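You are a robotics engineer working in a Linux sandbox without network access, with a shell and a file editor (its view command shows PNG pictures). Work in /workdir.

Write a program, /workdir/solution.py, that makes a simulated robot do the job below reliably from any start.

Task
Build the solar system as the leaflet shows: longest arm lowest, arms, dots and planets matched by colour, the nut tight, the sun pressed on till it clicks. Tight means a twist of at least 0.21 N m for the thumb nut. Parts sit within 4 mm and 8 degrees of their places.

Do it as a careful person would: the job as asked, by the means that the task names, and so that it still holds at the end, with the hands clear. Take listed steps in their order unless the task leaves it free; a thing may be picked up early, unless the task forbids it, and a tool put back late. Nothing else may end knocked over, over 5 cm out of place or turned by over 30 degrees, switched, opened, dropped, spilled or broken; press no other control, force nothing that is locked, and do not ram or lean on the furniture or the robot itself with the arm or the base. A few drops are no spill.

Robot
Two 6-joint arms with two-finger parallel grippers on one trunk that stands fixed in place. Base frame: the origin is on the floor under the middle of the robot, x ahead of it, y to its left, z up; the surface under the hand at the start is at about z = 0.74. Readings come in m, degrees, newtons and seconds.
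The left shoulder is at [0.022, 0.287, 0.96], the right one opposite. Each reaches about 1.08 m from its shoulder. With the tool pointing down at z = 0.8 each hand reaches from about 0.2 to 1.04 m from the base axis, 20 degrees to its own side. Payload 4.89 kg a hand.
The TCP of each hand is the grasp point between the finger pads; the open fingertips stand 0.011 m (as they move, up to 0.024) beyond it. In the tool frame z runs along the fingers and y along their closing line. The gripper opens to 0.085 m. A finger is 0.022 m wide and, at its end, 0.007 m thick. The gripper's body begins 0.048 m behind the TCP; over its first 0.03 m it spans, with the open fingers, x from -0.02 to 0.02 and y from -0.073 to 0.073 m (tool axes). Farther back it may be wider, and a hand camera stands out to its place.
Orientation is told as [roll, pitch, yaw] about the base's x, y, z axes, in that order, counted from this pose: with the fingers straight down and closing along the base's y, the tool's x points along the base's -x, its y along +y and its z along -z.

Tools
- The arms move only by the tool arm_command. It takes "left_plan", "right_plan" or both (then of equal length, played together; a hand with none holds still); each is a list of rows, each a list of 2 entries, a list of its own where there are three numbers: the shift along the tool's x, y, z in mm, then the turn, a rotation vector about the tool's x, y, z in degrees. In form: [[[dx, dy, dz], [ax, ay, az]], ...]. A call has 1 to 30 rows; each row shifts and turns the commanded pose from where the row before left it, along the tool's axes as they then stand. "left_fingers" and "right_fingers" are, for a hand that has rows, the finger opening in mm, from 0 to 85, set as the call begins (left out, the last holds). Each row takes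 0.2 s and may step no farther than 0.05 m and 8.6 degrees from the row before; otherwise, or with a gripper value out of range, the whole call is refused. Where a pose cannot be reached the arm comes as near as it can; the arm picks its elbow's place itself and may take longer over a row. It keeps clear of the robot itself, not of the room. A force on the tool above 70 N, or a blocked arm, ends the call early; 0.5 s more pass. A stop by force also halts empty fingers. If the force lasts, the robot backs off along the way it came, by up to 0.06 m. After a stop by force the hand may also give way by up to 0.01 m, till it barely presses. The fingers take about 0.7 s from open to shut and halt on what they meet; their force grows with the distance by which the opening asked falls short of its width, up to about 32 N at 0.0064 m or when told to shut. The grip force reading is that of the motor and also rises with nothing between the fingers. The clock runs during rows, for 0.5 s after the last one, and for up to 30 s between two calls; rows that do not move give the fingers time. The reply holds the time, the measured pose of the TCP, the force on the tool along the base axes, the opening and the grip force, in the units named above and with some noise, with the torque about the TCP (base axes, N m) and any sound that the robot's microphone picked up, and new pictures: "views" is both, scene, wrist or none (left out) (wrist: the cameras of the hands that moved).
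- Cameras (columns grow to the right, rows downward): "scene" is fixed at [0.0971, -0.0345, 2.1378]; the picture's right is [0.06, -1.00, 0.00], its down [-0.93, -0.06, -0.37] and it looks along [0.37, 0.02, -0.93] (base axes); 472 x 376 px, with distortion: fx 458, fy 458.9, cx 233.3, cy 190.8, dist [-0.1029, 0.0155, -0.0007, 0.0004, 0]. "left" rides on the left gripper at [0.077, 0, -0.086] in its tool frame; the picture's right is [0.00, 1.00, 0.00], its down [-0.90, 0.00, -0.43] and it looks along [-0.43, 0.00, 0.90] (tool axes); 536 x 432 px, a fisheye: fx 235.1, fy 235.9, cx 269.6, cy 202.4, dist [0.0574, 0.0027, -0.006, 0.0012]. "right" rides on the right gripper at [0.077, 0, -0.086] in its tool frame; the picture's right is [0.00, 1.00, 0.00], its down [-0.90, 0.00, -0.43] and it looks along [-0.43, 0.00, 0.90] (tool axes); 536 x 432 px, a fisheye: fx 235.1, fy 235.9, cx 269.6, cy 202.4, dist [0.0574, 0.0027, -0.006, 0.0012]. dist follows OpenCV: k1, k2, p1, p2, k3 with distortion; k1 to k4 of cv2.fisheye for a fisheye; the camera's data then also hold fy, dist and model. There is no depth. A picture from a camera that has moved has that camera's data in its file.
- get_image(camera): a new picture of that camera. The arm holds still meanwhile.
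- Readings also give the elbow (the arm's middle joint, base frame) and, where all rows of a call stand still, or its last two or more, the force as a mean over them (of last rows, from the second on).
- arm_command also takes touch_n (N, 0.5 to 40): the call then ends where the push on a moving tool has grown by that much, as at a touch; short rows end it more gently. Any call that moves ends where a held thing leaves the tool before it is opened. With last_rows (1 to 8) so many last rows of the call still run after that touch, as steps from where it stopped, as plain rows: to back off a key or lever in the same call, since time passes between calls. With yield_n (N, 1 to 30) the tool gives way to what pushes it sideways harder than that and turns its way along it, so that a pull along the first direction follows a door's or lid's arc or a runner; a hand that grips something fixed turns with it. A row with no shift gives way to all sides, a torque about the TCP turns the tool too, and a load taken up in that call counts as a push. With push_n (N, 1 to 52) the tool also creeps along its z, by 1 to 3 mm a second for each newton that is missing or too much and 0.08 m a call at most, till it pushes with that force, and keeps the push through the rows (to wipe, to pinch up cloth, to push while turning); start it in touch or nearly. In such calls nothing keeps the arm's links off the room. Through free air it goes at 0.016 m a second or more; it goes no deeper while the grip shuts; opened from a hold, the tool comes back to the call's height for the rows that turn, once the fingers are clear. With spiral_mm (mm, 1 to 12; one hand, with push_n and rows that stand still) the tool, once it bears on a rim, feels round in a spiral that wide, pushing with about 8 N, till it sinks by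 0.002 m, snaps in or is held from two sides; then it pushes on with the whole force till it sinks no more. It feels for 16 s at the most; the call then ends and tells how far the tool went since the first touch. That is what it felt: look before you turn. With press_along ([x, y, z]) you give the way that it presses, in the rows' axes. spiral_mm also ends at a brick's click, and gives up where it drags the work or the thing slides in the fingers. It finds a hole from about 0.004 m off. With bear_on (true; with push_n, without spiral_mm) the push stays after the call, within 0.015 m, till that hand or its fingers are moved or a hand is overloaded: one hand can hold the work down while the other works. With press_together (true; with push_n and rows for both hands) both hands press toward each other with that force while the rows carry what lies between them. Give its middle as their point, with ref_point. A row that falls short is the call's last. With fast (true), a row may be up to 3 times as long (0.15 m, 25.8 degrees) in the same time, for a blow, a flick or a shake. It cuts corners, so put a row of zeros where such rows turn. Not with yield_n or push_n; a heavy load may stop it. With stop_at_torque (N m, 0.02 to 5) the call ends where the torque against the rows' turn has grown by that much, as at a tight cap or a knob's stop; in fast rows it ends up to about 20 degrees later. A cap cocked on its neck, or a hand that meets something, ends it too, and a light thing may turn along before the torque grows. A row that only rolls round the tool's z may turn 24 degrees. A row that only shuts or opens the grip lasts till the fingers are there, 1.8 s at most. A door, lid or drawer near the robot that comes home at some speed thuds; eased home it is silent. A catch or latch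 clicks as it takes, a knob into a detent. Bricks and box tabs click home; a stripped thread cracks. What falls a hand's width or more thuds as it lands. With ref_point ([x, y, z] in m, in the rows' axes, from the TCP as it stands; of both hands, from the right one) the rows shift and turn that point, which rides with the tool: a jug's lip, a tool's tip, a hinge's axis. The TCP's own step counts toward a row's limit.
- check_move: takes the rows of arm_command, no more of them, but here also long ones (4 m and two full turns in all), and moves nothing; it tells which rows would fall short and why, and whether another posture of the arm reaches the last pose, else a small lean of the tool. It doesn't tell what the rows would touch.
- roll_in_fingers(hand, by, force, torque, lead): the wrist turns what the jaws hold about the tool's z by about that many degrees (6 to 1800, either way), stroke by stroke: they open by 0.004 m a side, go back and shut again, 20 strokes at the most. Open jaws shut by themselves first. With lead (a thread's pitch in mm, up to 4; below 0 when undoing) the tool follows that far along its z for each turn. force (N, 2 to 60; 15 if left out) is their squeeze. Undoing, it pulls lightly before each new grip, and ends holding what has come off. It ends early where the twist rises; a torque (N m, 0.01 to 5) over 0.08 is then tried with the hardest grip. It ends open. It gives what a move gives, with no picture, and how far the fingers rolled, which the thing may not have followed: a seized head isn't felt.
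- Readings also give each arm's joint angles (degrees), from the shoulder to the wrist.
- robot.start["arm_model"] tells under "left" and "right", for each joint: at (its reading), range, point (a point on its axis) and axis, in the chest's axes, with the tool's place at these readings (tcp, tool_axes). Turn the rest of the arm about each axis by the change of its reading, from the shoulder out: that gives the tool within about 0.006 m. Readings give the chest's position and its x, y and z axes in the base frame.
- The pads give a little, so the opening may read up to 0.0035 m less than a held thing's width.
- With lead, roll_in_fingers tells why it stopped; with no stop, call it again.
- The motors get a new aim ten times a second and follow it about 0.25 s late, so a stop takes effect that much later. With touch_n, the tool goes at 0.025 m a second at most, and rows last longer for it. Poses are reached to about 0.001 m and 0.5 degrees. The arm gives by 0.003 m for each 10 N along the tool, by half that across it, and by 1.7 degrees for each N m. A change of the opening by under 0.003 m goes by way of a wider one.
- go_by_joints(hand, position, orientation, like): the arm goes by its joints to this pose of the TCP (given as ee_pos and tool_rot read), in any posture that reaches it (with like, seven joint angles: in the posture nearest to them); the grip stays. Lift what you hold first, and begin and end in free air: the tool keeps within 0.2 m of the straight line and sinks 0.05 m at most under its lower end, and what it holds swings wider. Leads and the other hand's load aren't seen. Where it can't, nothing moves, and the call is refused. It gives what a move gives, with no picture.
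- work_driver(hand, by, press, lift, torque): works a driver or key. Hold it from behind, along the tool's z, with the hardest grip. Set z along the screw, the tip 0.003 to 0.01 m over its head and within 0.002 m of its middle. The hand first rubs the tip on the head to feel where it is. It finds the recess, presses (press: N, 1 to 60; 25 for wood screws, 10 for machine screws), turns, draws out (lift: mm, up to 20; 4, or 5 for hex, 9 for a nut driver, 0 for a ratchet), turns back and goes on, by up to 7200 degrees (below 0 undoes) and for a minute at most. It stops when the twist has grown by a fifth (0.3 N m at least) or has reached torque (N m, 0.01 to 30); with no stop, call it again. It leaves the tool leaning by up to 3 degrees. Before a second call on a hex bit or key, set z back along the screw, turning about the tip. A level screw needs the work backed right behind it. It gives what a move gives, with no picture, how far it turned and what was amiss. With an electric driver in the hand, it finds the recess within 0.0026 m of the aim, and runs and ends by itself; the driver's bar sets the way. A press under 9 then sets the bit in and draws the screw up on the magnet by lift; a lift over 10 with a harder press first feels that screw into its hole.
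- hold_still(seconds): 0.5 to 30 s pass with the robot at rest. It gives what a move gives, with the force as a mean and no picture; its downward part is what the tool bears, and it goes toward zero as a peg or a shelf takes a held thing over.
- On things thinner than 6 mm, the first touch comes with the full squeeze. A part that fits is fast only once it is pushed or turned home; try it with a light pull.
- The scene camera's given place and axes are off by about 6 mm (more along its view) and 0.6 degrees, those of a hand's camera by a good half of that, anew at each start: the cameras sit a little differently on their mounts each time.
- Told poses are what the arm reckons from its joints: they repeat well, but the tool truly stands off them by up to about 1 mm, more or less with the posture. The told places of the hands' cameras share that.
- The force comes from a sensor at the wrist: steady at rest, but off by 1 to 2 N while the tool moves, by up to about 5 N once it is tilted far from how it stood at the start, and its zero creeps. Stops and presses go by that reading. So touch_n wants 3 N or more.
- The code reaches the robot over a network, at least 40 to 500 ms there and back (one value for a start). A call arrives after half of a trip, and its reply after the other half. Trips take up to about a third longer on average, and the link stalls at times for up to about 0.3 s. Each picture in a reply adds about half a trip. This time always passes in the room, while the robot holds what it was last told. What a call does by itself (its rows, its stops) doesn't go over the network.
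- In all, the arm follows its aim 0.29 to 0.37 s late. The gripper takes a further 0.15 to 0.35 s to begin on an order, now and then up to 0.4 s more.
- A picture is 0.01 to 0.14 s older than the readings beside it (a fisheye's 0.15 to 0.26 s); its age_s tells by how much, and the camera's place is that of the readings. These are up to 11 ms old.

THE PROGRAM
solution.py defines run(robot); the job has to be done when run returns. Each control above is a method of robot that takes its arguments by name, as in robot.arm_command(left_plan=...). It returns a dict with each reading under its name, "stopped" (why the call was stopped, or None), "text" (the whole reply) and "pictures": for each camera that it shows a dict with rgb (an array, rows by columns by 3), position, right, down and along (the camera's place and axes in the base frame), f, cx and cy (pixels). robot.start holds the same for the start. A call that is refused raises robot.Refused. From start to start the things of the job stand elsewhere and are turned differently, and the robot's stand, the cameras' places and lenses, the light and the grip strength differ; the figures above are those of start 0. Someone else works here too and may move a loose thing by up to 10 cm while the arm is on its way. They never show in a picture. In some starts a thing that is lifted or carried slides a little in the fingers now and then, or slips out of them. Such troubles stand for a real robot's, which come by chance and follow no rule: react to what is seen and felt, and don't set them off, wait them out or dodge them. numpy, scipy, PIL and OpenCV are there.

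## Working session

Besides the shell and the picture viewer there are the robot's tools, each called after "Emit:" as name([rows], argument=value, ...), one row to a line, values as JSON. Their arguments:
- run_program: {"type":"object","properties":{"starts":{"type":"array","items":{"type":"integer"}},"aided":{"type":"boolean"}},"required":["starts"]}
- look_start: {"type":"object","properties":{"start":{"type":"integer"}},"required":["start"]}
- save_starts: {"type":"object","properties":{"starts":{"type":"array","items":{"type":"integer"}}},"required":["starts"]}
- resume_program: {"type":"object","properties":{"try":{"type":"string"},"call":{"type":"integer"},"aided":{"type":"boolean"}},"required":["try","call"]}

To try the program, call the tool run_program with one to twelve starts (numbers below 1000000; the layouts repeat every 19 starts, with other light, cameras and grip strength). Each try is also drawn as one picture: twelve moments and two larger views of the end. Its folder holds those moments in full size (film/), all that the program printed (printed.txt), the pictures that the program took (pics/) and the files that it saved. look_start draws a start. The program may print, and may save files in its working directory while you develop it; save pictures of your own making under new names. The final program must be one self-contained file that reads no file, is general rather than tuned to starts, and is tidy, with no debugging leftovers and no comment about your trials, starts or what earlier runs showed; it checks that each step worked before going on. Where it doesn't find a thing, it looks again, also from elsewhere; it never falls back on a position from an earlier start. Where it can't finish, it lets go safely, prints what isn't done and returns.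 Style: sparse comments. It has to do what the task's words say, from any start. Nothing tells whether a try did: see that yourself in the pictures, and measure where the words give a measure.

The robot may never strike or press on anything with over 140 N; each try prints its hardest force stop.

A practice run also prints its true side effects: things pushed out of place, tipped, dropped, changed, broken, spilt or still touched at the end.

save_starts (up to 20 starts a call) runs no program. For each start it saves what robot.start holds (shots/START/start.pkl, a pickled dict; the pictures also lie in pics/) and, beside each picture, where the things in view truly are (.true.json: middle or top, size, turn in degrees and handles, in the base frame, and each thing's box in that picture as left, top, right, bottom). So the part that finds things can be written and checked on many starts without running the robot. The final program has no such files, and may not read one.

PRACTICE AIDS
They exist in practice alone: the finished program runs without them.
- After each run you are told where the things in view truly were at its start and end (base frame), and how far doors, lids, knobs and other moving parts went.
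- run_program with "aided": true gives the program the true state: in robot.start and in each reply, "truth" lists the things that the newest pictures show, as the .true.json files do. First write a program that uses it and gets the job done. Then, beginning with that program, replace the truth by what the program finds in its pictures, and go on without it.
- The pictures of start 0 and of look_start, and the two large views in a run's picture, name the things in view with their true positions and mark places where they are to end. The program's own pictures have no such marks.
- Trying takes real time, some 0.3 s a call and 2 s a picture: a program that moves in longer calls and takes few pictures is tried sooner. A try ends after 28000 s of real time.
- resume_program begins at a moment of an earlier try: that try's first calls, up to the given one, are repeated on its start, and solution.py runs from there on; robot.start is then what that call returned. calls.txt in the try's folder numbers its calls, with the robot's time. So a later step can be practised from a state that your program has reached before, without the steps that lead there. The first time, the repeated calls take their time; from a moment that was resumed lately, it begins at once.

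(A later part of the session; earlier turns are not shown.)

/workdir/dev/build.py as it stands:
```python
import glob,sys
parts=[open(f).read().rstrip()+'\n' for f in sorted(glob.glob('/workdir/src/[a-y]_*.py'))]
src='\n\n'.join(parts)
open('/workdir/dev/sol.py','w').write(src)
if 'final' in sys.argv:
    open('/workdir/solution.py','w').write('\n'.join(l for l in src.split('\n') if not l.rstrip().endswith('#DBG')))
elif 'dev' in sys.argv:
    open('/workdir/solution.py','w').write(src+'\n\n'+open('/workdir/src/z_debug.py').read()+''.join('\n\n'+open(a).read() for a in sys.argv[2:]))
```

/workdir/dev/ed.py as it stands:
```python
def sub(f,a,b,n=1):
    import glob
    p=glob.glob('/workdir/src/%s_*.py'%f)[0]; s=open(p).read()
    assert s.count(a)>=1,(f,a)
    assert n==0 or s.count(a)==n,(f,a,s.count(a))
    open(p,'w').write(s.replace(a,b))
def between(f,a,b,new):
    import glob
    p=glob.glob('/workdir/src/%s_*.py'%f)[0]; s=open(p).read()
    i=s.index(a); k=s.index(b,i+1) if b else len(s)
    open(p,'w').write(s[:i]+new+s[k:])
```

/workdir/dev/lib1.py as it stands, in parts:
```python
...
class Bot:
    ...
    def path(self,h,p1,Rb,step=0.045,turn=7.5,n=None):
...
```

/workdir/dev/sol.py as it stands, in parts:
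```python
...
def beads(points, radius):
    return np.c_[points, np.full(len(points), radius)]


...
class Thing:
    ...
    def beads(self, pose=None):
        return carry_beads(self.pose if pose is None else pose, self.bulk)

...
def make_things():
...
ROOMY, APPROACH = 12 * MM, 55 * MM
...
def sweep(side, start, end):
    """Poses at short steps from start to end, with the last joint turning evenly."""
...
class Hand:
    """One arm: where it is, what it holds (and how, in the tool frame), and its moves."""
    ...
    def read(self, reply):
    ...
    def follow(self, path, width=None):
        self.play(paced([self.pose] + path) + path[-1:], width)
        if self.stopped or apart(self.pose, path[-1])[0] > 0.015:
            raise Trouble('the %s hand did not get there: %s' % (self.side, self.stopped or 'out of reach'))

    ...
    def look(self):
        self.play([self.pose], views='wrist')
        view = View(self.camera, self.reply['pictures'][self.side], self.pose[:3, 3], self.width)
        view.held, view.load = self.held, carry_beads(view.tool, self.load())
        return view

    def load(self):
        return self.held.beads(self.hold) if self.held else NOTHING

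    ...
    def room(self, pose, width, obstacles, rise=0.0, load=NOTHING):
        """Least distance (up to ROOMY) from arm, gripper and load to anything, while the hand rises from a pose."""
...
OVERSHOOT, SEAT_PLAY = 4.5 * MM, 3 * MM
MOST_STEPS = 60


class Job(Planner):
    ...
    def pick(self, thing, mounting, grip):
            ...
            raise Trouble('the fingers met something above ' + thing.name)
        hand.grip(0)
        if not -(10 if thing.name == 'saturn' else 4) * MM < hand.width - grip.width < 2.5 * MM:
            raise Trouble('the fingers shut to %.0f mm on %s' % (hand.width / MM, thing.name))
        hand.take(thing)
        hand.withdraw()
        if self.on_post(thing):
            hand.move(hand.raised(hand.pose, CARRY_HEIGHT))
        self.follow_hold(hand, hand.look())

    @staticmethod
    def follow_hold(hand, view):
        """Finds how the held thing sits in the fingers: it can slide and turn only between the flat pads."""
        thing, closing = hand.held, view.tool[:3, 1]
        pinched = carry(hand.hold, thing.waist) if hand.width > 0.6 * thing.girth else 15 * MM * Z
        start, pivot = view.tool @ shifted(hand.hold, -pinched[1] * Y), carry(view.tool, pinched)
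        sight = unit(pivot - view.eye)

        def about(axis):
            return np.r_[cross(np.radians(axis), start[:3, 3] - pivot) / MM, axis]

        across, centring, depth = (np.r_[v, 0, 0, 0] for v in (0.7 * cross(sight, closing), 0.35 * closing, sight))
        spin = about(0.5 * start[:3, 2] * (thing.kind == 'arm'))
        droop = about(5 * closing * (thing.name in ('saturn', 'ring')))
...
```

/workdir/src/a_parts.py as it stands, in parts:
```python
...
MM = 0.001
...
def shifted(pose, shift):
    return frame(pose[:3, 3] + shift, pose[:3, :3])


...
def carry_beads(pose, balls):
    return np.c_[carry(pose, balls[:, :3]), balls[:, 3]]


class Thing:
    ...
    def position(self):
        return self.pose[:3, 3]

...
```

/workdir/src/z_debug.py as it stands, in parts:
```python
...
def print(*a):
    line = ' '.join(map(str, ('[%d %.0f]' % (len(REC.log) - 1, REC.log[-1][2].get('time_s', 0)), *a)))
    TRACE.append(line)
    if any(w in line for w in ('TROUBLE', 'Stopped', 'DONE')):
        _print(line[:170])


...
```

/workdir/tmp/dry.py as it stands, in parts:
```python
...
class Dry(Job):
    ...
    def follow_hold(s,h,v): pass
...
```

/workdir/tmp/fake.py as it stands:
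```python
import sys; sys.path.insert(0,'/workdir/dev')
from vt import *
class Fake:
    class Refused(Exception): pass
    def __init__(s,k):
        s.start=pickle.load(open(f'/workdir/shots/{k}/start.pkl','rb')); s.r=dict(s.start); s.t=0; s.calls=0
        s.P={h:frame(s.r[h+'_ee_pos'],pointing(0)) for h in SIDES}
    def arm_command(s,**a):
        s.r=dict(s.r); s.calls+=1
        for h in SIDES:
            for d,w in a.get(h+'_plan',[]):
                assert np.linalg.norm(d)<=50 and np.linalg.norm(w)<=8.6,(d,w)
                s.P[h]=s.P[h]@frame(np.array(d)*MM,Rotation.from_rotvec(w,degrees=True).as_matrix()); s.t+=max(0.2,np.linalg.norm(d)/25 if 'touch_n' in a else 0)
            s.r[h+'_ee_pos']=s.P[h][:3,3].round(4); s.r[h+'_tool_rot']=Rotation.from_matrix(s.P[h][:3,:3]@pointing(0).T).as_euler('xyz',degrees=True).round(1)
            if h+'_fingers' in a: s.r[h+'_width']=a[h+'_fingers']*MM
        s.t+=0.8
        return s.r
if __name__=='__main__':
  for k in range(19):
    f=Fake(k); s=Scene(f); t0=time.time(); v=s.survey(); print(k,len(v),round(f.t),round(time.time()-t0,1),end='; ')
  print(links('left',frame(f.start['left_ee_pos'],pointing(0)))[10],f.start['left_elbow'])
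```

```bash
cd /workdir && cat src/f_planning.py
```

```text
# ---------------------------------------------------------------- choosing grips and places

CARRY_HEIGHT = TABLE + 0.2
STACK_TOP = BASE_TOP + len(ARMS) * HUB_HEIGHT
SUN_HEIGHT = 170.3 * MM
# How much wider than a thing the fingers are opened, and the cost of that choice.
OPENINGS = ((12 * MM, 0.0), (7 * MM, 0.3))

Grip = collections.namedtuple('Grip', 'cost hand pose width opening way_out')


def cheapest(grips, surcharge):
    """The grip whose cost is least once its surcharge is added, or None if all are impossible."""
    best = None
    for grip in sorted((grip for grip in grips if grip.cost < math.inf), key=lambda grip: grip.cost):
        if best and grip.cost >= best.cost:
            break
        cost = grip.cost + surcharge(grip)
        if cost < (best.cost if best else math.inf):
            best = grip._replace(cost=cost)
    return best


def crowding(room, least=3 * MM):
    return 3 * (1 - room / ROOMY) ** 2 if room > least else math.inf


def strain(hand, pose, steady):
    """The cost of a tool pose. A hand that is steady over its work would rather not turn."""
    reach = pose[:3, 3] - shoulder(hand.side)
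    stretch = ramp(np.linalg.norm(reach - 0.242 * pose[:3, 2]), 0.7, 0.85)
    failed = sum(mishap.cost for mishap in hand.mishaps
                 if np.less(apart(pose, mishap.pose), (mishap.distance, 22)).all())
    return ((angle(pose[:3, 2], -Z) / 70) ** 2 + max(0.0, -pose[2, 0]) + reach @ reach + 0.4 * stretch ** 2 + failed
            + 0.2 * (spin_of(hand.side, pose) / 160) ** 4 + steady * min(0.5, apart(hand.pose, pose)[1] / 30))


def pinch(point, rotation, width, drop=None, depth=None):
    """The tool pose that has a point between its pads: so deep, or with their lowest corner so far below it."""
    dx, _, dz = -rotation[2]
    margin = 11 * MM
    if depth is None:
        margin = min(margin, drop / (abs(dx) + min(abs(dx), dz) + 1e-9))
        depth = (drop - margin * abs(dx)) / max(dz, 0.1)
    return frame(point - rotation @ (math.copysign(11 * MM - margin, dx), 0, fingertip(width) - depth), rotation)


def arm_pinches(arm, mounting):
    hub, rotation = carry(arm.pose, arm.waist), arm.pose[:3, :3]
    if arm.axis[2] > 0.7:
        for yaw, offset, pitch in itertools.product((0, 180), range(-40, 41, 10), (-37, -25, 0, 25, 35, 45, 55, 65)):
            if abs(offset) <= 25 + 15 * ramp(abs(pitch), 15, 35):
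                axes = rotation @ pointing(yaw + offset, pitch)
                yield (offset / 80) ** 2, pinch(hub, axes, arm.girth, 4 * MM), arm.girth
    if not mounting:
        spots = [carry(arm.pose, arm.seat - below * Z) for below in np.arange(17 * MM, arm.seat[2] - 20 * MM, 22 * MM)]
        for yaw, pitch in itertools.product(range(0, 360, 15), (-75, -60, -45, 45, 55, 65, 75, 90)):
            axes = rotation @ pointing(bearing(rotation[2]) * (arm.axis[2] < 0.99) + yaw, pitch)
            for index, spot in enumerate(spots if axes[2, 2] < -0.3 else []):
                cost = 1.0 + 0.3 * index - 0.5 * abs(axes[:, 1] @ rotation[:, 0])
                yield cost, pinch(spot, axes, 9 * MM, min(8 * MM, spot[2] - TABLE - MM)), 9 * MM


def ball_pinches(ball):
    point, width = carry(ball.pose, ball.waist), ball.girth
    for yaw, pitch in itertools.product(range(0, 360, 15), (-35, -20, 0, 20, 35, 50, 65)):
        rotation = pointing(bearing(ball.axis) + yaw, pitch)
        askew = 3 * abs(rotation[:, 1] @ ball.axis) if ball.bodies else 0.0
        yield askew, pinch(point, rotation, width, min(ball.foot - 2 * MM, 10 * MM)), width
        yield askew + 0.4, pinch(point, rotation, width, depth=3.5 * MM), width
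        if pitch:
            yield askew + 0.6, pinch(point, rotation, width, 4 * MM), width


def disc_pinches(disc, mounting):
    point, width = carry(disc.pose, disc.waist), disc.girth
    tilt = angle(disc.axis, Z)
    level = turn(Z, bearing(disc.axis)) @ turn(Y, tilt)
    pitches = (0, 25, 45) if tilt < 40 else () if mounting else range(-180, 180, 20)
    for yaw, pitch, (cost, drop) in itertools.product(range(0, 360, 10), pitches, ((0.0, 6 * MM), (0.3, 3.5 * MM))):
        rotation = level @ pointing(yaw, pitch)
        if rotation[2, 2] < -0.4:
            yield cost, pinch(point, rotation, width, min(drop, point[2] - TABLE - 0.5 * MM)), width


def pinches(thing, mounting):
    """Ways to take hold of a thing: their cost, the tool's pose and the width between the pads."""
    if thing.kind == 'arm':
        return arm_pinches(thing, mounting)
    return ball_pinches(thing) if thing.kind == 'ball' else disc_pinches(thing, mounting)


def handles(thing):
    """All that the pads can close on, in a thing's frame: the point, the closing line and the width."""
    lines = [heading(yaw) for yaw in range(0, 180, 10)]
    if thing.kind == 'arm':
        reach, _, seat = thing.seat
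        hub = [(np.array([-3, 0, 6]) * MM, Z, HUB_HEIGHT)] * 4
        bar = [(x * X + 3 * MM * Z, line, width * MM) for x in span(0.03, reach - 0.02, 0.02)
               for line, width in ((Z, 6), (Y, 9))]
        riser = [(reach * X + z * Z, line, 9 * MM) for z in span(0.02, seat - 0.017, 0.03) for line in lines[::2]]
        return hub + bar + riser
    if thing.bodies or thing.rims:
        return [(thing.waist, line, thing.girth) for line in lines]
    return [(thing.waist, unit(line + rise * Z) @ thing.pose[:3, :3], thing.girth)
            for line in lines for rise in span(-0.6, 0.6, 0.2)]


def odd_pinches(thing, obstacles, count=4000):
    """Pinches from all sides for a thing that lies awkwardly, as far as the gripper has room for them."""
    random, ways = np.random.default_rng(0), handles(thing)
    for _ in range(count):
        point, line, width = ways[random.integers(len(ways))]
        y = thing.pose[:3, :3] @ line * random.choice((-1, 1))
        z = turn(y, random.uniform(-80, 80)) @ unit(y[2] * y - Z)
        aside, depth = random.uniform((-8 * MM, 3.5 * MM), (8 * MM, 10 * MM))
        pose = frame(carry(thing.pose, point), np.c_[cross(y, z), y, z]) @ frame((aside, 0, depth - fingertip(width)))
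        opening = width + OPENINGS[-1][0]
        if (z[2] < -0.15 and gripper_bottom(pose, opening) > TABLE + 0.5 * MM
                and gripper_gap(pose, opening, obstacles) > 3 * MM):
            yield 2 + (abs(aside) - depth) / 0.02, pose, width


def setting_down(thing, hold, width):
    """How far from upright a held thing has to be set down, and the tool's pitch for that."""
    on_its_side = thing.kind == 'arm' and abs(hold[1, 2]) > 0.7
    up = -np.sign(hold[2, 1]) * hold[:3, 1] if on_its_side else hold[:3, 2]
    ideal = math.degrees(math.atan2(up[0], -up[2]))
    for pitch in sorted([np.clip(ideal, -45, 75), *range(-30, 61, 10)], key=lambda p: -up @ pointing(0, p)[2]):
        tool = frame((0, 0, 0), pointing(0, pitch))
        if gripper_bottom(tool, width) > thing.lowest(tool @ hold) - MM:
            return angle(tool[:3, :3] @ up, Z) + 40 * on_its_side, pitch
    return angle(up, -Z) + 40 * on_its_side, 0


class Planner(Scene):
    """Where each part belongs, and by which grip it gets there."""

    def __init__(self, robot):
        super().__init__(robot)
        planets = [name for name in BALLS if name != 'sun']
        self.parts = [self.things[name] for name in [c + ' arm' for c in ARMS] + ['nut', *planets, 'ring', 'sun']]
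        self.reserved = NOTHING

    def support(self, part):
        if part.kind == 'ring':
            return self.things['saturn']
        if part.kind == 'ball' and part.name != 'sun':
            return self.things[BALLS[part.name][0] + ' arm']
        return self.base

    def goal(self, part):
        """A part's pose in the finished model."""
        support = self.support(part)
        pose = support.pose if support.mounted or support is self.base else self.goal(support)
        if part.kind == 'arm':
            height = BASE_TOP + self.parts.index(part) * HUB_HEIGHT
            return pose @ frame(height * Z, turn(Z, DOTS[part.colour]))
        if support.kind == 'arm':
            return frame(carry(pose, support.seat) + part.foot * Z)
        return frame(pose[:3, 3] + {'nut': STACK_TOP + part.foot, 'ring': 0.0, 'sun': SUN_HEIGHT}[part.name] * Z)

    def find(self, views, thorough=True):
        """A part that got loose over the model may have caught on its post or pin, so it is looked for there first."""
        for part in self.parts:
            support = self.support(part)
            if part.pose is None and part.tumbled and (support.mounted or support is self.base):
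                leans = {'arm': (0, 20), 'ring': (0, 20, -20)}.get(part.kind, (0,))
                tries = [(self.goal(part) @ frame(height * Z, turn(Y, lean)), 0.3)
                         for height in span(0, self.entry(part), 0.008) for lean in leans]
                pose, merit = likeliest(part, tries, views, self.beads(support), len(tries))
                print('on model?', part.name, round(merit, 2), pose is not None and (pose - self.goal(part))[:3, 3] / MM)  #DBG
                if merit > 0.44:
                    part.pose = pose
        super().find(views, thorough)

    def entry(self, part):
        """How far above its goal a part first meets its support."""
        if self.support(part) is self.base:
            return TABLE + POST_TOP - self.goal(part)[2, 3] + part.foot
        return self.support(part).radius + part.foot if part.kind == 'ring' else PIN_LENGTH

    def placing(self, hand, thing, hold, width, goals, obstacles, steady=False):
        """The best way to let go of a thing at one of the goals (cost and pose)."""
        grips = []
        for cost, goal in goals:
            pose = goal @ inverse(hold)
            cost += strain(hand, pose, steady)
            grips += [Grip(cost + price, hand, pose, width, width + extra, Z) for extra, price in OPENINGS]

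        def surcharge(grip):
            goal = grip.pose @ hold
            rise = max(0.06, CARRY_HEIGHT - goal[2, 3])
            everything = np.vstack([obstacles, thing.beads(goal), self.other(hand).parked])
            room = hand.room(grip.pose, grip.opening, everything, rise)
            return crowding(room, MM) if hand.held is thing else crowding(room)

        return cheapest(grips, surcharge)

    def mounting(self, hand, part, hold, width, obstacles, steady=False):
        if abs(hold[1, 2]) > 0.35 or hold[2, 2] > -0.2 or width < 15 * MM:
            return None
        goal = self.goal(part)
        goals = [(8 * hold[1, 2] ** 2, goal @ spun(yaw)) for yaw in range(0, 360, 15 if part.kind in ROUND else 360)]
        return self.placing(hand, part, hold, width, goals, obstacles, steady)

    def plan(self, thing, mounting, hands=None, steady=False, ignored=()):
        """The best grip for a thing that is to be mounted, or else put aside."""
        obstacles = self.beads(thing, *ignored)
        choices = [pinches(thing, mounting), [] if mounting else odd_pinches(thing, self.beads(*ignored))]
        grips = (self.best_grip(thing, choice, mounting, hands or self.hands, steady, obstacles) for choice in choices)
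        return next(filter(None, grips), None)

    def best_grip(self, thing, choice, mounting, hands, steady, obstacles):
        model = self.beads(thing, *self.lying())
        everything = {hand: np.vstack([obstacles, thing.beads(), self.other(hand).parked]) for hand in hands}
        rise = max(0.06, CARRY_HEIGHT - thing.position[2])
        touching = min(MM, gap(thing.beads(), model)) - 2 * MM
        grips = []
        for cost, pose, width in choice:
            hold = inverse(pose) @ thing.pose
            if mounting:
                cost += (angle(hold[:3, 2], -Z) / 70) ** 2 if hold[2, 2] < -0.3 else math.inf
            elif thing.axis[2] < 0.95:
                cost += setting_down(thing, hold, width)[0] / (10 if thing.kind == 'arm' else 25)
            ways = [(Z, 0.0)] + [(-pose[:3, 2], 1.0)] * bool(pose[2, 2] > -0.98 and not self.on_post(thing))
            for hand in hands:
                effort = strain(hand, pose, steady)
                grips += [Grip(cost + effort + price + toll, hand, pose, width, width + extra, way)
                          for extra, price in OPENINGS for way, toll in ways]

        def surcharge(grip):
            room, length = ROOMY, 0.0 if grip.way_out is Z else APPROACH
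            for step in span(0, length, 0.011):
                shift, lift = step * grip.way_out, rise * (step == length)
                pose = shifted(grip.pose, shift)
                room = min(room, grip.hand.room(pose, grip.opening, everything[grip.hand], lift))
                if crowding(room) == math.inf or gap(thing.beads(shifted(thing.pose, shift)), model, lift) < touching:
                    return math.inf
                room = min(room, gripper_gap(pose, grip.width, obstacles, lift))
            cost = crowding(room)
            if mounting and cost < math.inf:
                place = self.mounting(grip.hand, thing, inverse(grip.pose) @ thing.pose, grip.width, obstacles)
                cost += place.cost - (angle(place.pose[:3, 2], -Z) / 70) ** 2 if place else math.inf
            return cost

        return cheapest(grips, surcharge)

    def on_post(self, part):
        return np.linalg.norm((part.position - self.base.position)[:2]) < 8 * MM

    def in_place(self, part, pose):
        distance, turned = apart(pose, self.goal(part))
        if part.kind in ROUND:
            turned = min(angle(pose[:3, 2], Z), angle(pose[:3, 2], -Z)) * bool(part.bodies or part.rims)
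        return distance < 3.5 * MM and turned < 8

    def loose_parts(self, *without):
        return [part for part in self.lying() if part in self.parts and part not in without]

    def in_the_way(self, part):
        """Loose parts that lie where an arm belongs or would be trapped under it."""
        if part.kind != 'arm':
            return []
        goal = self.goal(part)
        place = part.beads(shifted(goal, (TABLE - goal[2, 3]) * Z))
        return [other for other in self.loose_parts(part) if gap(place, other.beads(), 0.2) < 15 * MM]

    def lying_on(self, thing):
        lifted = thing.beads(shifted(thing.pose, 6 * MM * Z))
        return [other for other in self.loose_parts(thing) if gap(lifted, other.beads(), 0.1) < -1.5 * MM
                and other.lowest(other.pose) + other.foot > thing.lowest(thing.pose) + thing.foot]

    def hindrances(self, thing, mounting):
        """The loose parts that block the grip that would be best without them. That room is kept free."""
        others = self.loose_parts(thing)
        ideal = self.plan(thing, mounting, ignored=others)
        if not ideal:
            return []
        grips = [ideal]
        if mounting:
            hold = inverse(ideal.pose) @ thing.pose
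            grips.append(self.mounting(ideal.hand, thing, hold, ideal.width, self.beads(thing, *others)))
        self.reserved = np.vstack([self.reserved] + [carry_beads(grip.pose, gripper_beads(50)) for grip in grips])
        poses = [shifted(grip.pose, step * grip.way_out) for grip in grips for step in (0, APPROACH)]
        rooms = {other: min(ideal.hand.room(pose, ideal.opening, other.beads(), 0.18) for pose in poses)
                 for other in others}
        return sorted((other for other in others if rooms[other] < 4 * MM), key=rooms.get)

    def first_grip(self, thing, mounting, waiting=()):
        """What to take first to get at a thing: the thing itself or another, whether to mount it, and the grip."""
        on_top = [other for other in self.lying_on(thing) if other not in waiting]
        grip = None if on_top else self.plan(thing, mounting)
        if grip:
            return thing, mounting, grip
        others = on_top or (self.hindrances(thing, mounting) if len(waiting) < 3 else [])
        steps = (self.first_grip(other, False, (*waiting, thing)) for other in others if other not in waiting)
        return next(filter(None, steps), None)

    def next_grip(self, part):
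        for thing, mounting in [(other, False) for other in self.in_the_way(part)] or [(part, True), (part, False)]:
            self.reserved = beads(thing.beads()[::4, :3], 0.02)
            step = self.first_grip(thing, mounting)
            if step:
                return step
        raise Trouble('no way to take hold of ' + part.name)

    def free_places(self, hand):
        """Poses on the table for the thing in a hand, with their costs: the freer and the handier the better."""
        thing = hand.held
        taken = [self.beads(), self.reserved] + [arm.beads(self.goal(arm)) for arm in self.parts[:len(ARMS)]]
        free = np.ones(CELLS, np.uint8)
        for x, y, _, radius in (np.vstack(taken) - np.r_[CORNER, 0, 0]) / CELL:
            cv2.circle(free, (round(y), round(x)), round(radius), 0, -1)
        room = cv2.distanceTransform(free, cv2.DIST_L2, 5) * CELL
        spots = grid(*(span(low, high, 0.02) for low, high in zip(*self.area)), [0])
        spots = spots[np.linalg.norm((spots - shoulder(hand.side))[:, :2], axis=1) < 0.8]
        tilt, pitch = setting_down(thing, hand.hold, hand.width)
        rests = [(min(tilt, 25) / 4, frame((0, 0, 0), pointing(yaw, pitch) @ hand.hold[:3, :3]))
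                 for yaw in range(0, 360, 30)]
        if thing.kind != 'ball' and 1 < tilt < 25:
            rests += [(0.0, aligned(rest, Z)) for _, rest in rests]
        found = []
        for cost, rest in rests:
            bottom = min(thing.lowest(rest), gripper_bottom(rest @ inverse(hand.hold), hand.width) - MM)
            bulk = thing.beads(rest)[::3]
            points = spots[:, None, :2] + bulk[:, :2]
            cells = np.clip(((points - CORNER) / CELL).astype(int), 0, np.array(CELLS) - 1)
            clear = (room[cells[..., 0], cells[..., 1]] - bulk[:, 3]).min(1)
            inside = (np.minimum(points - self.area[0], self.area[1] - points).min(2) - bulk[:, 3]).min(1)
            costs = (cost + 5 * ramp(clear, 0.11, 0.0) ** 2 + ramp(inside, 0.06, 0.0)
                     + 4 * ((spots[:, :2] - (0.62, 0.1 * SIDES[hand.side])) ** 2).sum(1))
            usable = np.nonzero((clear > 12 * MM) & (inside > 0))[0]
            found += [(costs[k], shifted(rest, spots[k] + (TABLE - bottom) * Z))
                      for k in usable[np.argsort(costs[usable])[:60:2]]]
        return found
```

```bash
cd /workdir
grep -n "TROUBLE\|pick\|mount" runs/016_start149/trace.txt | head -20; cat dev/calls.py; cat tmp/dry.py
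```

```text
3:[59 142] pick purple arm left mount cost 2.4 tilt 45 share 0.77 
7:[69 160] mount purple arm cost 1.5 tilt 45
14:[88 212] pick teal arm left mount cost 1.6 tilt 35 share 0.85 
16:[94 224] TROUBLE teal arm slipped out of the fingers
19:[125 298] TROUBLE teal arm is not in sight
22:[160 407] TROUBLE teal arm is not in sight
25:[195 514] TROUBLE teal arm is not in sight
28:[230 619] TROUBLE teal arm is not in sight
31:[265 724] TROUBLE teal arm is not in sight
34:[300 832] TROUBLE teal arm is not in sight
37:[335 944] TROUBLE teal arm is not in sight
40:[370 1050] TROUBLE teal arm is not in sight
43:[405 1153] TROUBLE teal arm is not in sight
46:[440 1259] TROUBLE teal arm is not in sight
49:[475 1373] TROUBLE teal arm is not in sight
import sys; sys.path.insert(0,'/workdir/dev')
from rv import *
run,s,a,b=map(int,sys.argv[1:5]); log=getlog(run,s)
for i in range(a,min(b+1,len(log))):
    n,ar,r,_=log[i]; h=ar.get('hand') or ('left' if 'left_plan' in ar else 'right')
    tr=[(t['centre'],t['yaw'],t['tilt']) for t in r.get('truth') or [] if len(sys.argv)>5 and sys.argv[5] in t['name']]
    print(i,'%.0f'%r['time_s'],h[0],len(ar.get(h+'_plan',[])),{k:(round(v,1) if isinstance(v,float) else v) for k,v in ar.items() if 'plan' not in k} or '',r[h+'_ee_pos'],r[h+'_wrist_force'],'w',r[h+'_width'],r[h+'_gripper_force'],(r.get('stopped') or '')[:40],r.get('heard') or '',*tr)
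import sys; sys.path.insert(0,'/workdir/dev'); sys.path.insert(0,'/workdir/tmp')
from fake import *
import sol
L=pickle.load(open('/workdir/tmp/L.pkl','rb'))
OUT=[]
def pr(*a):
    s=' '.join(map(str,a))
    if not s.startswith(' '): OUT.append(s.replace(' arm','').replace('cost ','').replace('tilt ','').replace(' share 1.00','').replace('mount ','').replace('right','R').replace('left','L'))
sol.print=pr
class Dry(Job):
    def first_look(s):
        P,dots=L[s.k]
        for n,p in P.items(): s.things[n].pose=p.copy(); s.things[n].share=1
        s.base.pose=s.base.pose@spun(45*dots["purple"])
        sp=s.beads(s.things['leaflet'])[:,:2]; s.area=sp.min(0),sp.max(0)
        rnd=np.random.default_rng(s.k)
        s.true={n:unit(rnd.standard_normal(3)) for n in rnd.choice(list(BALLS),NT,replace=False)}
    def look_again(s,p): pass
    def sight(s,t,v): s.target=t; return True
    def follow_hold(s,h,v): pass
    def follow_support(s,*a): pass
    def follow_neighbours(s,*a): pass
    def seated(s,*a): return True
    def check_model(s,*a): return []
    def lower_nut(s,h,p): h.lower(p,4); return True
    press_sun_on=slide_arm_down=lower_nut
    def lower_onto(s,h,p): h.lower(p,4); return h.held.name not in s.true
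    def follow_base(s,v): return 0
    def pick(s,t,m,g):
        g.hand.want=g.width; Job.pick(s,t,m,g)
    def inspect(s,h):
        b=h.held
        if b.name in s.true:
            a=s.true.pop(b.name); h.hold=h.hold@frame((0,0,0),swing(Z,b.pose[:3,:3].T@a)); pr('(tilted %.0f)'%angle(a,Z))
        def fh(ball,c,v,*a):
            d=-(h.pose@h.hold)[:3,2]; e=carry(s.other(h).pose,CAMERA[:3,3])
            return d,float(angle(d,e-c)<55)
        fh.darkness=0; sol.find_hole=fh
        Job.inspect(s,h)
sol.locate=lambda t,p,*a:(p,1)
Hand.look=lambda h:(h.play([h.pose]),setattr(h.robot,'pics',h.robot.pics+1))
def grip(h,w): h.play([h.pose]*2,w or h.want)
Hand.grip=grip; Hand.roll=lambda h,*a:setattr(h,"stopped","torque asked for")
NT=int(sys.argv[1]) if __name__=="__main__" else 0
for k in map(int,sys.argv[2:] if __name__=="__main__" else []):
    f=Fake(k); f.pics=0; j=Dry(f); j.k=k; t0=time.time(); OUT.clear()
    try: j.build()
    except Trouble as t: pr('FAILED',t)
    print(k,'sim %.0f cpu %.0f calls %d pics %d'%(f.t,time.time()-t0,f.calls,f.pics),'; '.join(o for o in OUT if os.environ.get('V') or any(w in o for w in ('TROUBLE','FAILED','aside','tilted'))))
```

```bash
cd /workdir && cat tmp/drops.py; cat tmp/slips.py; ls runs | tail -50
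```

```text
import sys,re; sys.path.insert(0,'dev')
from rv import *
import rv
R=[]
for d in sorted(glob.glob('runs/01[1-9]_start*')):
    run,s=map(int,re.findall(r'\d+',d))
    if not os.path.exists(d+'/log.pkl'): continue
    made=None; rv._logs.clear(); L=open(d+'/trace.txt').read().split('\n')
    for n,l in enumerate(L):
        if '(made) drop' in l: made=int(l[1:].split()[0])+1
        m=re.match(r'\[(\d+) \d+\] TROUBLE (.*) slipped',l)
        if not m: continue
        i=made or int(m[1]); real=made is None; made=None; log=getlog(run,s); name=m[2]
        k=i
        while not any(h[2]==name for h in log[k][3]['hands'].values()): k-=1
        j=job_at(run,s,k); h=[h for h in j.hands if h.held][0]; h.read(log[i if real else i-1][2]); c=carry_beads(h.pose,h.load())[:,:3].mean(0)
        rows=log[i][1][h.side+'_plan']; r=re.search(r'row (\d+)',log[i][2].get('stopped') or ''); row=rows[min(len(rows)-1,max(0,int(r[1])-3) if r and real else 1)]
        v=np.linalg.norm((h.pose[:3,:3]@row[0])[:2])/200
        nxt=[int(x[1:].split()[0]) for x in L[n:] if 'hold '+name in x]
        if nxt: e=log[nxt[0]][3]['poses'][name][0]; dist=np.linalg.norm((h.held.beads(e)[:,:3].mean(0)-c)[:2])
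        else: dist=9.99
        R.append((h.held.kind,round(c[2]-TABLE,2),v,dist,real,c[0]))
for kind in ('arm','ball','nut','ring'):
    for lab,f in (('low',lambda r:r[1]<0.13),('high slow',lambda r:r[1]>=0.13 and r[2]<0.07),('high fast',lambda r:r[1]>=0.13 and r[2]>=0.07)):
        print(kind,lab,' '.join('%.0f%s'%(r[3]*100,'*'*r[4]) for r in sorted(R,key=lambda r:r[3]) if r[0]==kind and f(r)))
import sys,re; sys.path.insert(0,'dev')
from rv import *
C=[]
for d in sorted(glob.glob('runs/01[1-9]_start*')):
    run,s=map(int,re.findall(r'\d+',d))
    if not os.path.exists(d+'/log.pkl'): continue
    cs=[]
    for l in open(d+'/trace.txt'):
        m=re.match(r'\[(\d+) \d+\] pick (\w+)( arm)? (\w+) (\w+) cost \S+ tilt (\S+)',l)
        if m: cs.append(dict(run=run,s=s,i=int(m[1]),n=m[2],arm=bool(m[3]),side=m[4],tilt=int(m[6]),made=False,slip=0))
        if '(made)' in l: cs[-1]['made']=True
        if 'slipped' in l and not cs[-1]['made']: cs[-1]['slip']=int(l[1:].split()[0])
    if any(c['slip'] for c in cs):
        log=load(run,s); g=max(e[2].get('left_gripper_force',0) for e in log); out=[]
        for k,c in enumerate(cs):
            if c['slip']:
                e=log[c['slip']]; r=re.search(r'row (\d+)',e[2].get('stopped') or '')
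                out.append('#%d %s t%d +%d r%s/%d'%(k,c['n'],c['tilt'],c['slip']-c['i'],r and r[1],len(e[1][c['side']+'_plan'])))
        print(run,s,len(cs),'F%.0f'%g,'; '.join(out)); C+=[c for c in cs if not c['made']]
for key in (lambda c:c['n'] if c['arm'] else 'other',lambda c:c['arm'] and 10*round(c['tilt']/10+.01)):
    G=collections.defaultdict(list)
    for c in C: G[str(key(c))].append(bool(c['slip']))
    print({k:'%d/%d'%(sum(v),len(v)) for k,v in G.items()})
011_start13
011_start14
011_start16
011_start18
011_start2
011_start3
011_start4
011_start7
012_start100
012_start101
012_start103
012_start104
012_start105
012_start106
012_start95
012_start96
013_start107
013_start108
013_start109
013_start110
013_start112
013_start113
013_start97
013_start99
014_start114
014_start115
014_start117
014_start119
014_start120
014_start121
014_start123
014_start130
015_start137
015_start141
015_start142
015_start143
015_start144
015_start145
015_start146
015_start147
015_start148
015_start149
015_start150
015_start151
016_start137
016_start142
016_start143
016_start144
016_start146
016_start149
```

```bash
cd /workdir && python3 dev/calls.py 16 149 86 96 teal; cat dev/rv.py | head -60; cat src/z_debug.py
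```

```text
86 207 l 1 {'views': 'wrist'} [0.4661, 0.1865, 0.9329] [-0.2, 0.1, 0.6] w 0.0851 0.0   ([0.474, 0.224, 0.8], -19.0, 0)
87 212 l 19 {'left_fingers': 42.0} [0.412, 0.2457, 0.8228] [-0.7, 0.6, -0.4] w 0.0423 0.0   ([0.474, 0.224, 0.8], -19.0, 0)
88 212 l 1 {'views': 'wrist'} [0.4119, 0.2457, 0.8229] [-0.5, 0.9, -0.7] w 0.0423 0.1   ([0.474, 0.224, 0.8], -19.0, 0)
89 214 l 3 {'left_fingers': 42.0} [0.412, 0.245, 0.8125] [-0.4, 0.8, 0.2] w 0.0423 0.0   ([0.474, 0.224, 0.8], -19.0, 0)
90 218 l 15 {'touch_n': 5} [0.4112, 0.2448, 0.7684] [-0.7, 0.7, 0.4] w 0.0423 0.0   ([0.474, 0.224, 0.8], -19.0, 0)
91 219 l 2 {'left_fingers': 0.0} [0.4112, 0.2448, 0.7684] [-0.4, 0.7, 0.2] w 0.0297 44.9   ([0.474, 0.224, 0.8], -19.0, 0)
92 221 l 5  [0.4109, 0.2451, 0.8234] [-0.7, 0.5, -0.9] w 0.0297 44.7   ([0.474, 0.224, 0.855], -19.0, 0)
93 222 l 1 {'views': 'wrist'} [0.4109, 0.2451, 0.8233] [-0.8, 0.7, -1.1] w 0.0297 44.8   ([0.474, 0.224, 0.855], -19.0, 0)
94 224 l 19  [0.4748, 0.2354, 0.9916] [-0.9, 0.4, -0.6] w 0.0 34.8 stopped in row 9 (left hand): the held t thud, thud, thud ([0.387, 0.23, 0.011], 6.0, 90)
95 227 l 8 {'left_fingers': 85.0} [0.4965, 0.4209, 1.0292] [-0.4, -0.8, 0.9] w 0.0851 0.0   ([0.387, 0.23, 0.011], 6.0, 90)
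96 228 l 1 {'views': 'wrist'} [0.4965, 0.4209, 1.0292] [-0.4, -0.3, 0.7] w 0.0851 0.0   ([0.387, 0.23, 0.011], 6.0, 90)
"""Replay helper: state and views at a call of a run."""
import sys; sys.path.insert(0,'/workdir/dev')
from vt import *
import sol
class R: pass
_logs={}
def getlog(run,s):
    if (run,s) not in _logs: _logs[run,s]=load(run,s)
    return _logs[run,s]
def job_at(run,s,i,after=False):
    """The job's state just before call i's reply is used (after: once it has been)."""
    log=getlog(run,s); r=R(); r.start=log[i][2]; r.Refused=Exception; j=Job(r); st=log[min(i+after,len(log)-1)][3]
    for n,(p,m,a) in st['poses'].items():
        t=j.things[n]; t.pose,t.mounted,t.axis_known=p,m,a
    for h in j.hands:
        h.camera.mount,h.camera.casts,held,h.hold=st['hands'][h.side][:4]; h.held=held and j.things[held]
    if st['dots']: j.base.pose=j.base.pose@spun(45*st['dots']['purple'])
    j.area=st.get('area'); j.run=run,s
    return j
def view_at(j,i):
    run,s=j.run; log=getlog(run,s); v=views_of(run,s,log,{h.side:h.camera for h in j.hands},[i])[0]
    _,_,held,hold=log[i][3]['hands'][v.side][:4]
    if held: v.held=j.things[held]; v.load=v.held.beads(v.tool@hold)
    v.hand=[h for h in j.hands if h.side==v.side][0]
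    return v
def looks(run,s,a=1,b=10**6):
    return [i for i,e in enumerate(getlog(run,s)) if e[2]['pictures'] and a<=i<=b]
def show(j,v,sc=1.5,size=280,at=None,only=None):
    items=[(t,t.pose) for t in j.things.values() if t.pose is not None and t not in [h.held for h in j.hands]]
    items+=[(h.held,(v.tool if h is v.hand else h.pose)@h.hold) for h in j.hands if h.held]
    c=v.project(at) if at is not None else np.array([268,216.]); x0,y0=(c-size/2).astype(int)
    im=cv2.warpAffine(v.rgb[...,::-1],np.array([[sc,0,-x0*sc],[0,sc,-y0*sc]],float),(int(size*sc),)*2,flags=cv2.INTER_CUBIC)
    for t,pose in items:
        if only is not None and t.name not in only: continue
        P,n=edge_points(t,pose,v,j.beads(t))
        for u in v.project(P): cv2.circle(im,tuple(np.round((u-[x0,y0])*sc).astype(int)),0,(0,255,0),1)
    im=im[::-1,::-1].copy(); cv2.putText(im,'%s:%d'%(j.run[1],v.i),(3,12),0,0.4,(255,255,0),1)
    return im
def plot(j,size=500,extra=NOTHING):
    im=np.full((size*2//3,size,3),90,np.uint8); sc=size/1.28
    def P(p): return (int((0.64-p[1])*sc*8),int((1.15-p[0])*sc*8))
    col={'purple':(200,60,120),'teal':(180,190,30),'yellow':(30,210,240),'orange':(30,130,240),'red':(40,40,220),'blue':(220,90,30),'white':(255,255,255),'grey':(160,160,160),'wood':(110,160,190),'cream':(190,230,240),'jupiter':(90,150,220),'earth':(200,160,30),'any':(60,30,30)}
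    B=[(b,col[t.colour]) for t in j.things.values() if t.pose is not None and t not in [h.held for h in j.hands] for b in t.beads()]
    for b,c in sorted(B,key=lambda e:e[0][2]): cv2.circle(im,P(b),int(b[3]*sc*8),c,-1,cv2.LINE_AA,3)
    for b in extra: cv2.circle(im,P(b),int(b[3]*sc*8),(0,255,0),1,cv2.LINE_AA,3)
    if j.area: cv2.rectangle(im,P(j.area[0]),P(j.area[1]),(0,0,0),1,8,3)
    return im
if __name__=='__main__':
    run,cols,sc,size=int(sys.argv[1]),int(sys.argv[2]),float(sys.argv[3]),int(sys.argv[4]); ims=[]
    for a in sys.argv[5:]:
        s,i,*n=a.split(':'); s=int(s); i=looks(run,s,1,int(i))[-1]; j=job_at(run,s,i,True); v=view_at(j,i); at=None
        if n:
            t=j.things[n[0].replace('_',' ')]; h=[h for h in j.hands if h.held is t]
            p=h[0].pose@h[0].hold if h else t.pose if t.pose is not None else job_at(run,s,i).things[t.name].pose
            at=p[:3,3]
        ims.append(show(j,v,sc,size,at,[] if len(n)>1 else None))
    sheet(ims,cols)
import pickle as _pickle, traceback as _tb
np.set_printoptions(suppress=True, precision=2, linewidth=170)


class _Recorder:
    def __init__(self, robot):
        self.robot, self.start, self.Refused = robot, robot.start, robot.Refused
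        self.log = []
        self.note('start', {}, robot.start)

    def note(self, name, args, reply):
        r = {k: v for k, v in reply.items() if k != 'pictures'}
        r['pictures'] = {c: {k: v for k, v in p.items() if k != 'rgb'} for c, p in (reply.get('pictures') or {}).items()}
        job = globals().get('JOB')
        state = None
        if job:
            state = dict(poses={n: (None if t.pose is None else t.pose.copy(), t.mounted, t.axis_known) for n, t in job.things.items()},
                         hands={h.side: (h.camera.mount, list(h.camera.casts), h.held and h.held.name, h.hold) for h in job.hands}, dots=None, area=job.area)
        self.log.append((name, args, r, state))

    def __getattr__(self, name):
        def call(**args):
            reply = getattr(self.robot, name)(**args)
            self.note(name, args, reply)
            return reply
        return call


_print = print
REC = None


TRACE = []


def print(*a):
    line = ' '.join(map(str, ('[%d %.0f]' % (len(REC.log) - 1, REC.log[-1][2].get('time_s', 0)), *a)))
    TRACE.append(line)
    if any(w in line for w in ('TROUBLE', 'Stopped', 'DONE')):
        _print(line[:170])


def _wrap(inner):
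    def run(robot):
        global REC
        REC = _Recorder(robot)
        try:
            inner(REC)
        except Exception:
            _print(_tb.format_exc()[-1500:])
        open('trace.txt', 'w').write('\n'.join(TRACE) + '\n')
        _pickle.dump(REC.log, open('log.pkl', 'wb'))
    return run


if 'run' in globals():
    run = _wrap(run)
```

View /workdir/start0/pics/000_scene.png

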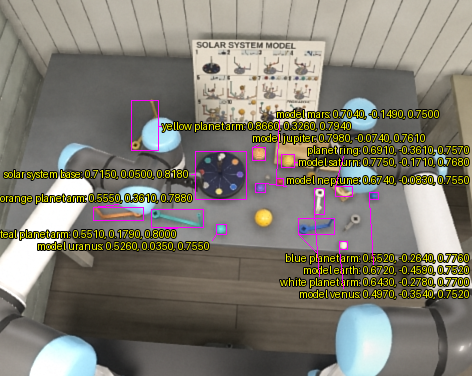

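```bash
cd /workdir && python3 - <<'E'
s=open('tmp/drops.py').read()
s=s.replace("        while not any(h[2]==name for h in log[k][3]['hands'].values()): k-=1\n","        while k>0 and not any(h[2]==name for h in log[k][3]['hands'].values()): k-=1\n        if k==0: continue\n")
open('tmp/drops.py','w').write(s)
E
timeout 500 python3 tmp/drops.py
```

```text
arm low 0* 0* 0* 0* 0 0 1 1* 1 1* 1* 1 1 1 1 1 1 1 1 1 1 1 1 2 2* 2 2 2 2* 2 2 2* 2 2 2 2 2* 2 2 2 2 3 3 3 3 3 4 4 5 5* 999*
arm high slow 0 0 0 0 0 0 5 7 8* 9 11 14 999 999 999
arm high fast 4* 5 9 9* 20 23 999 999 999 999*
ball low 0 0 0 0 0 1 2 3 6 19 999 999 999
ball high slow 9 11 13* 19 999 999 999 999* 999 999 999 999 999
ball high fast 3 5 7 8 9 9* 10 999
nut low 1 2 999
nut high slow 12 999
nut high fast 8 25 999 999
ring low 3 3
ring high slow 999
ring high fast 3 5 999
```

```bash
cd /workdir && python3 - <<'E'
import pickle,sys,numpy as np
sys.path.insert(0,'dev')
from sol import *
L=pickle.load(open('tmp/L.pkl','rb'))
T=make_things()
for k,(P,d) in L.items():
    sp=np.vstack([T[n].beads(p) for n,p in P.items() if n!='leaflet'])[:,:2]
    lo,hi=sp.min(0),sp.max(0)
    xs=sorted((round((T[n].beads(p)[:,0].mean()-lo[0])*100),n) for n,p in P.items() if T[n].kind in('arm','ball','nut','ring'))
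    print(k,lo.round(2),hi.round(2),'base',P['base'][:2,3].round(2),[x for x,n in xs])
E
```

```text
1 [ 0.35 -0.5 ] [0.76 0.4 ] base [ 0.5 -0. ] [3, 4, 4, 12, 12, 12, 12, 13, 17, 19, 21, 25, 28, 30, 34, 35, 37, 41, 41]
2 [ 0.5 -0.5] [0.91 0.41] base [0.7  0.03] [3, 4, 4, 5, 11, 12, 12, 15, 16, 17, 23, 24, 27, 33, 33, 35, 36, 41, 42]
5 [ 0.51 -0.35] [0.92 0.54] base [0.65 0.18] [0, 1, 3, 5, 6, 8, 13, 16, 17, 17, 18, 23, 25, 25, 29, 32, 34, 37, 37]
6 [ 0.47 -0.49] [0.87 0.42] base [0.59 0.12] [2, 3, 3, 8, 8, 9, 11, 12, 15, 15, 16, 18, 21, 31, 32, 34, 34, 37, 40]
7 [ 0.5 -0.5] [0.88 0.39] base [0.64 0.06] [1, 3, 5, 5, 6, 10, 13, 15, 17, 18, 19, 19, 21, 23, 30, 36, 36, 38, 38]
8 [ 0.53 -0.54] [0.93 0.39] base [ 0.71 -0.06] [2, 2, 2, 3, 9, 11, 13, 16, 17, 18, 21, 24, 25, 31, 31, 36, 36, 37, 38]
9 [ 0.34 -0.49] [0.78 0.43] base [ 0.55 -0.05] [5, 6, 7, 10, 12, 15, 18, 19, 20, 20, 21, 25, 28, 30, 31, 32, 39, 40, 40]
10 [ 0.46 -0.45] [0.95 0.54] base [0.68 0.1 ] [2, 2, 6, 9, 10, 12, 16, 16, 16, 17, 20, 26, 28, 30, 36, 38, 38, 40, 40]
11 [ 0.35 -0.41] [0.79 0.55] base [0.55 0.07] [0, 2, 2, 3, 7, 9, 12, 14, 14, 17, 18, 18, 20, 21, 33, 33, 38, 41, 42]
```

```bash
cd /workdir && python3 - <<'E'
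s=open('tmp/drops.py').read()
s=s.replace("        else: dist=9.99\n","""        else:
            dist=9.99
            tr=[t['centre'] for e in log[i+2:i+40] for t in e[2].get('truth') or [] if name.split()[0] in t['name']]
            print(run,s,name,'real' if real else '',c.round(2),'v %.2f'%v,tr[-1] if tr else None,'lo %.2f'%j.area[0][0],'base',j.base.position[:2].round(2),'|',L[-2][:70])
""")
open('tmp/drops.py','w').write(s)
E
timeout 500 python3 tmp/drops.py | head -40
```

```text
11 18 white arm real [ 0.46 -0.23  0.8 ] v 0.00 [0.41, -0.226, 0.751] lo 0.36 base [ 0.54 -0.02] | [388 946] Stopped: too many tries with white arm. Not done: white arm,
12 100 blue arm  [ 0.55 -0.08  0.93] v 0.09 [0.748, -0.174, 0.755] lo 0.51 base [0.65 0.18] | [802 2157] DONE
12 100 venus  [ 0.63 -0.01  0.84] v 0.00 [0.563, -0.014, 0.752] lo 0.51 base [0.65 0.18] | [802 2157] DONE
12 100 uranus  [ 0.69 -0.23  0.94] v 0.00 [0.584, -0.224, 0.756] lo 0.51 base [0.65 0.18] | [802 2157] DONE
12 100 white arm  [0.68 0.21 0.93] v 0.00 [0.674, 0.203, 0.851] lo 0.51 base [0.65 0.18] | [802 2157] DONE
12 100 mars  [0.59 0.26 0.91] v 0.00 [0.646, 0.257, 0.772] lo 0.51 base [0.65 0.18] | [802 2157] DONE
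12 103 nut  [ 0.71 -0.06  0.92] v 0.00 None lo 0.53 base [ 0.71 -0.06] | [947 2578] DONE
12 103 mars  [0.69 0.04 0.92] v 0.00 [0.685, 0.041, 0.894] lo 0.53 base [ 0.71 -0.06] | [947 2578] DONE
12 103 jupiter real [ 0.81 -0.12  0.96] v 0.06 [0.795, -0.147, 0.762] lo 0.53 base [ 0.71 -0.06] | [947 2578] DONE
12 105 uranus  [0.5  0.03 0.84] v 0.00 [0.425, -0.256, 0.016] lo 0.46 base [0.68 0.1 ] | [1000 2868] DONE
12 105 mars  [0.59 0.15 0.91] v 0.00 [0.588, 0.151, 0.894] lo 0.46 base [0.68 0.1 ] | [1000 2868] DONE
12 106 grey arm  [0.55 0.03 0.96] v 0.00 None lo 0.35 base [0.57 0.01] | [1262 3164] DONE
12 96 earth  [0.56 0.06 0.98] v 0.00 [0.563, 0.057, 0.896] lo 0.36 base [ 0.51 -0.  ] | [981 2593] DONE
12 96 mercury  [ 0.54 -0.04  0.91] v 0.00 None lo 0.36 base [ 0.5 -0. ] | [981 2593] DONE
13 107 nut  [ 0.52 -0.08  0.8 ] v 0.00 None lo 0.46 base [0.68 0.03] | [1158 2773] DONE
13 107 mercury  [ 0.8  -0.05  0.97] v 0.22 None lo 0.46 base [0.68 0.03] | [1158 2773] DONE
13 108 saturn  [ 0.93 -0.26  0.78] v 0.00 [0.928, -0.236, 0.759] lo 0.51 base [0.71 0.15] | [918 2582] DONE
13 112 red arm  [0.69 0.16 0.99] v 0.11 [0.657, 0.127, 0.763] lo 0.46 base [0.57 0.06] | [1323 3310] DONE
13 113 nut  [ 0.54 -0.11  0.97] v 0.21 None lo 0.36 base [ 0.55 -0.02] | [1377 3474] DONE
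13 97 earth  [0.73 0.11 0.97] v 0.00 [0.729, 0.105, 0.896] lo 0.50 base [0.7  0.03] | [942 2558] DONE
13 97 ring  [ 0.65 -0.43  0.92] v 0.17 [1.148, -1.801, 0.002] lo 0.50 base [0.7  0.03] | [942 2558] DONE
13 99 orange arm  [0.71 0.3  1.02] v 0.04 [0.729, 0.204, 0.76] lo 0.55 base [0.8  0.13] | [898 2442] DONE
13 99 blue arm  [ 0.58 -0.17  0.92] v 0.14 [0.719, -0.335, 0.751] lo 0.55 base [0.8  0.13] | [898 2442] DONE
13 99 mercury  [0.86 0.06 0.97] v 0.06 None lo 0.55 base [0.8  0.13] | [898 2442] DONE
14 119 nut  [0.57 0.07 0.97] v 0.17 None lo 0.51 base [0.59 0.14] | [619 1596] Stopped: too many tries. Not done: nut, mars, earth, venus,
14 130 ring  [0.81 0.26 0.97] v 0.00 [0.813, 0.271, 0.902] lo 0.40 base [0.69 0.21] | [966 2605] DONE
16 149 teal arm real [0.54 0.18 1.  ] v 0.11 [0.387, 0.23, 0.011] lo 0.40 base [0.69 0.21] | [475 1373] Stopped: too many tries. Not done: teal arm, yellow arm, or
arm low 0* 0* 0* 0* 0 0 1 1* 1 1* 1* 1 1 1 1 1 1 1 1 1 1 1 1 2 2* 2 2 2 2* 2 2 2* 2 2 2 2 2* 2 2 2 2 3 3 3 3 3 4 4 5 5* 999*
arm high slow 0 0 0 0 0 0 5 7 8* 9 11 14 999 999 999
arm high fast 4* 5 9 9* 20 23 999 999 999 999*
ball low 0 0 0 0 0 1 2 3 6 19 999 999 999
ball high slow 9 11 13* 19 999 999 999 999* 999 999 999 999 999
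ball high fast 3 5 7 8 9 9* 10 999
nut low 1 2 999
nut high slow 12 999
nut high fast 8 25 999 999
ring low 3 3
ring high slow 999
ring high fast 3 5 999
```

```bash
cd /workdir && python3 - <<'E'
import sys; sys.path.insert(0,'dev')
from ed import *
sub('g',"""        self.follow_hold(hand, hand.look())

""","""        self.follow_hold(hand, hand.look())
        self.leave_edge(hand)

    def leave_edge(self, hand):
        \"\"\"Brings a load in from the table's front edge before it is lifted high, as far as there is room for that.\"\"\"
        load, obstacles = hand.load(), self.obstacles(hand) + (0, 0, 0, ROOMY / 2)
        wanted = self.area[0][0] + EDGE_MARGIN - carry_beads(hand.pose, load)[:, 0].mean()
        for inward, rise in itertools.product(np.arange(wanted, 0.03, -0.03), (0.0, 0.04, 0.08, 0.12)):
            path = sweep(hand.side, hand.pose, shifted(hand.pose, (inward, 0, rise)))
            if all(hand.room(pose, hand.width, obstacles, 0.12, load) >= ROOMY for pose in path[::-1]):
                print('edge', hand.held.name, '%.0f of %.0f rise %.0f' % (inward / MM, wanted / MM, rise / MM))  #DBG
                return hand.follow(path)
        if wanted > 0.03: print('edge', hand.held.name, 'NONE of %.0f' % (wanted / MM))  #DBG

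""")
sub('g',"MOST_STEPS = 60\n","EDGE_MARGIN = 0.16\nMOST_STEPS = 60\n")
E
python3 dev/build.py dev >/dev/null; nproc; for k in 1 2 5 6; do (V=1 python3 tmp/dry.py 2 $k | tr ';' '\n' | grep "sim\|edge\|TROUBLE\|FAIL" | cut -c1-60| tr '\n' ';' | sed 's/ edge//g'; echo) & done; wait
```

```text
2
1 sim 886 cpu 57 calls 418 pics 129 pick purple L 2.2 45 ; teal NONE of 121; orange NONE of 40; blue 129 of 129 rise 120; white 45 of 45 rise 0; grey 123 of 123 rise 0; TROUBLE mercury does not find its seat; TROUBLE neptune does not find its seat; saturn 35 of 35 rise 0; ring 32 of 32 rise 0; sun NONE of 39;
6 sim 917 cpu 69 calls 427 pics 131 pick purple L 2.5 45 ; teal 43 of 133 rise 80; orange NONE of 80; blue 140 of 140 rise 0; grey 129 of 129 rise 0; nut 70 of 70 rise 0; TROUBLE mercury does not find its seat; mercury 80 of 80 rise 0; TROUBLE neptune does not find its seat; neptune 80 of 80 rise 0; uranus 76 of 76 rise 0; ring 38 of 38 rise 0; sun NONE of 48;
5 sim 913 cpu 76 calls 429 pics 133 pick purple L 2.5 45 ; teal 96 of 156 rise 120; orange NONE of 83; blue NONE of 114; grey 31 of 31 rise 0; nut 128 of 128 rise 0; mars 104 of 104 rise 0; TROUBLE uranus does not find its seat; uranus 82 of 82 rise 40; TROUBLE jupiter does not find its seat; sun 146 of 146 rise 80;
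2 sim 960 cpu 76 calls 447 pics 136 pick purple L 3.0 45 ; teal 87 of 117 rise 120; orange NONE of 41; blue NONE of 105; white 39 of 39 rise 0; grey 129 of 129 rise 0; nut 38 of 38 rise 0; earth NONE of 54; TROUBLE venus does not find its seat; venus 80 of 80 rise 0; TROUBLE saturn does not find its seat; saturn 83 of 83 rise 0; sun NONE of 115;
```

```bash
cd /workdir && python3 dev/build.py dev && grep -c "twist hook\|(made)" solution.py; grep -n truth solution.py; df -h /workdir | tail -1
```

```text
0
/dev/vda        252G  6.2G   75G   8% /
```

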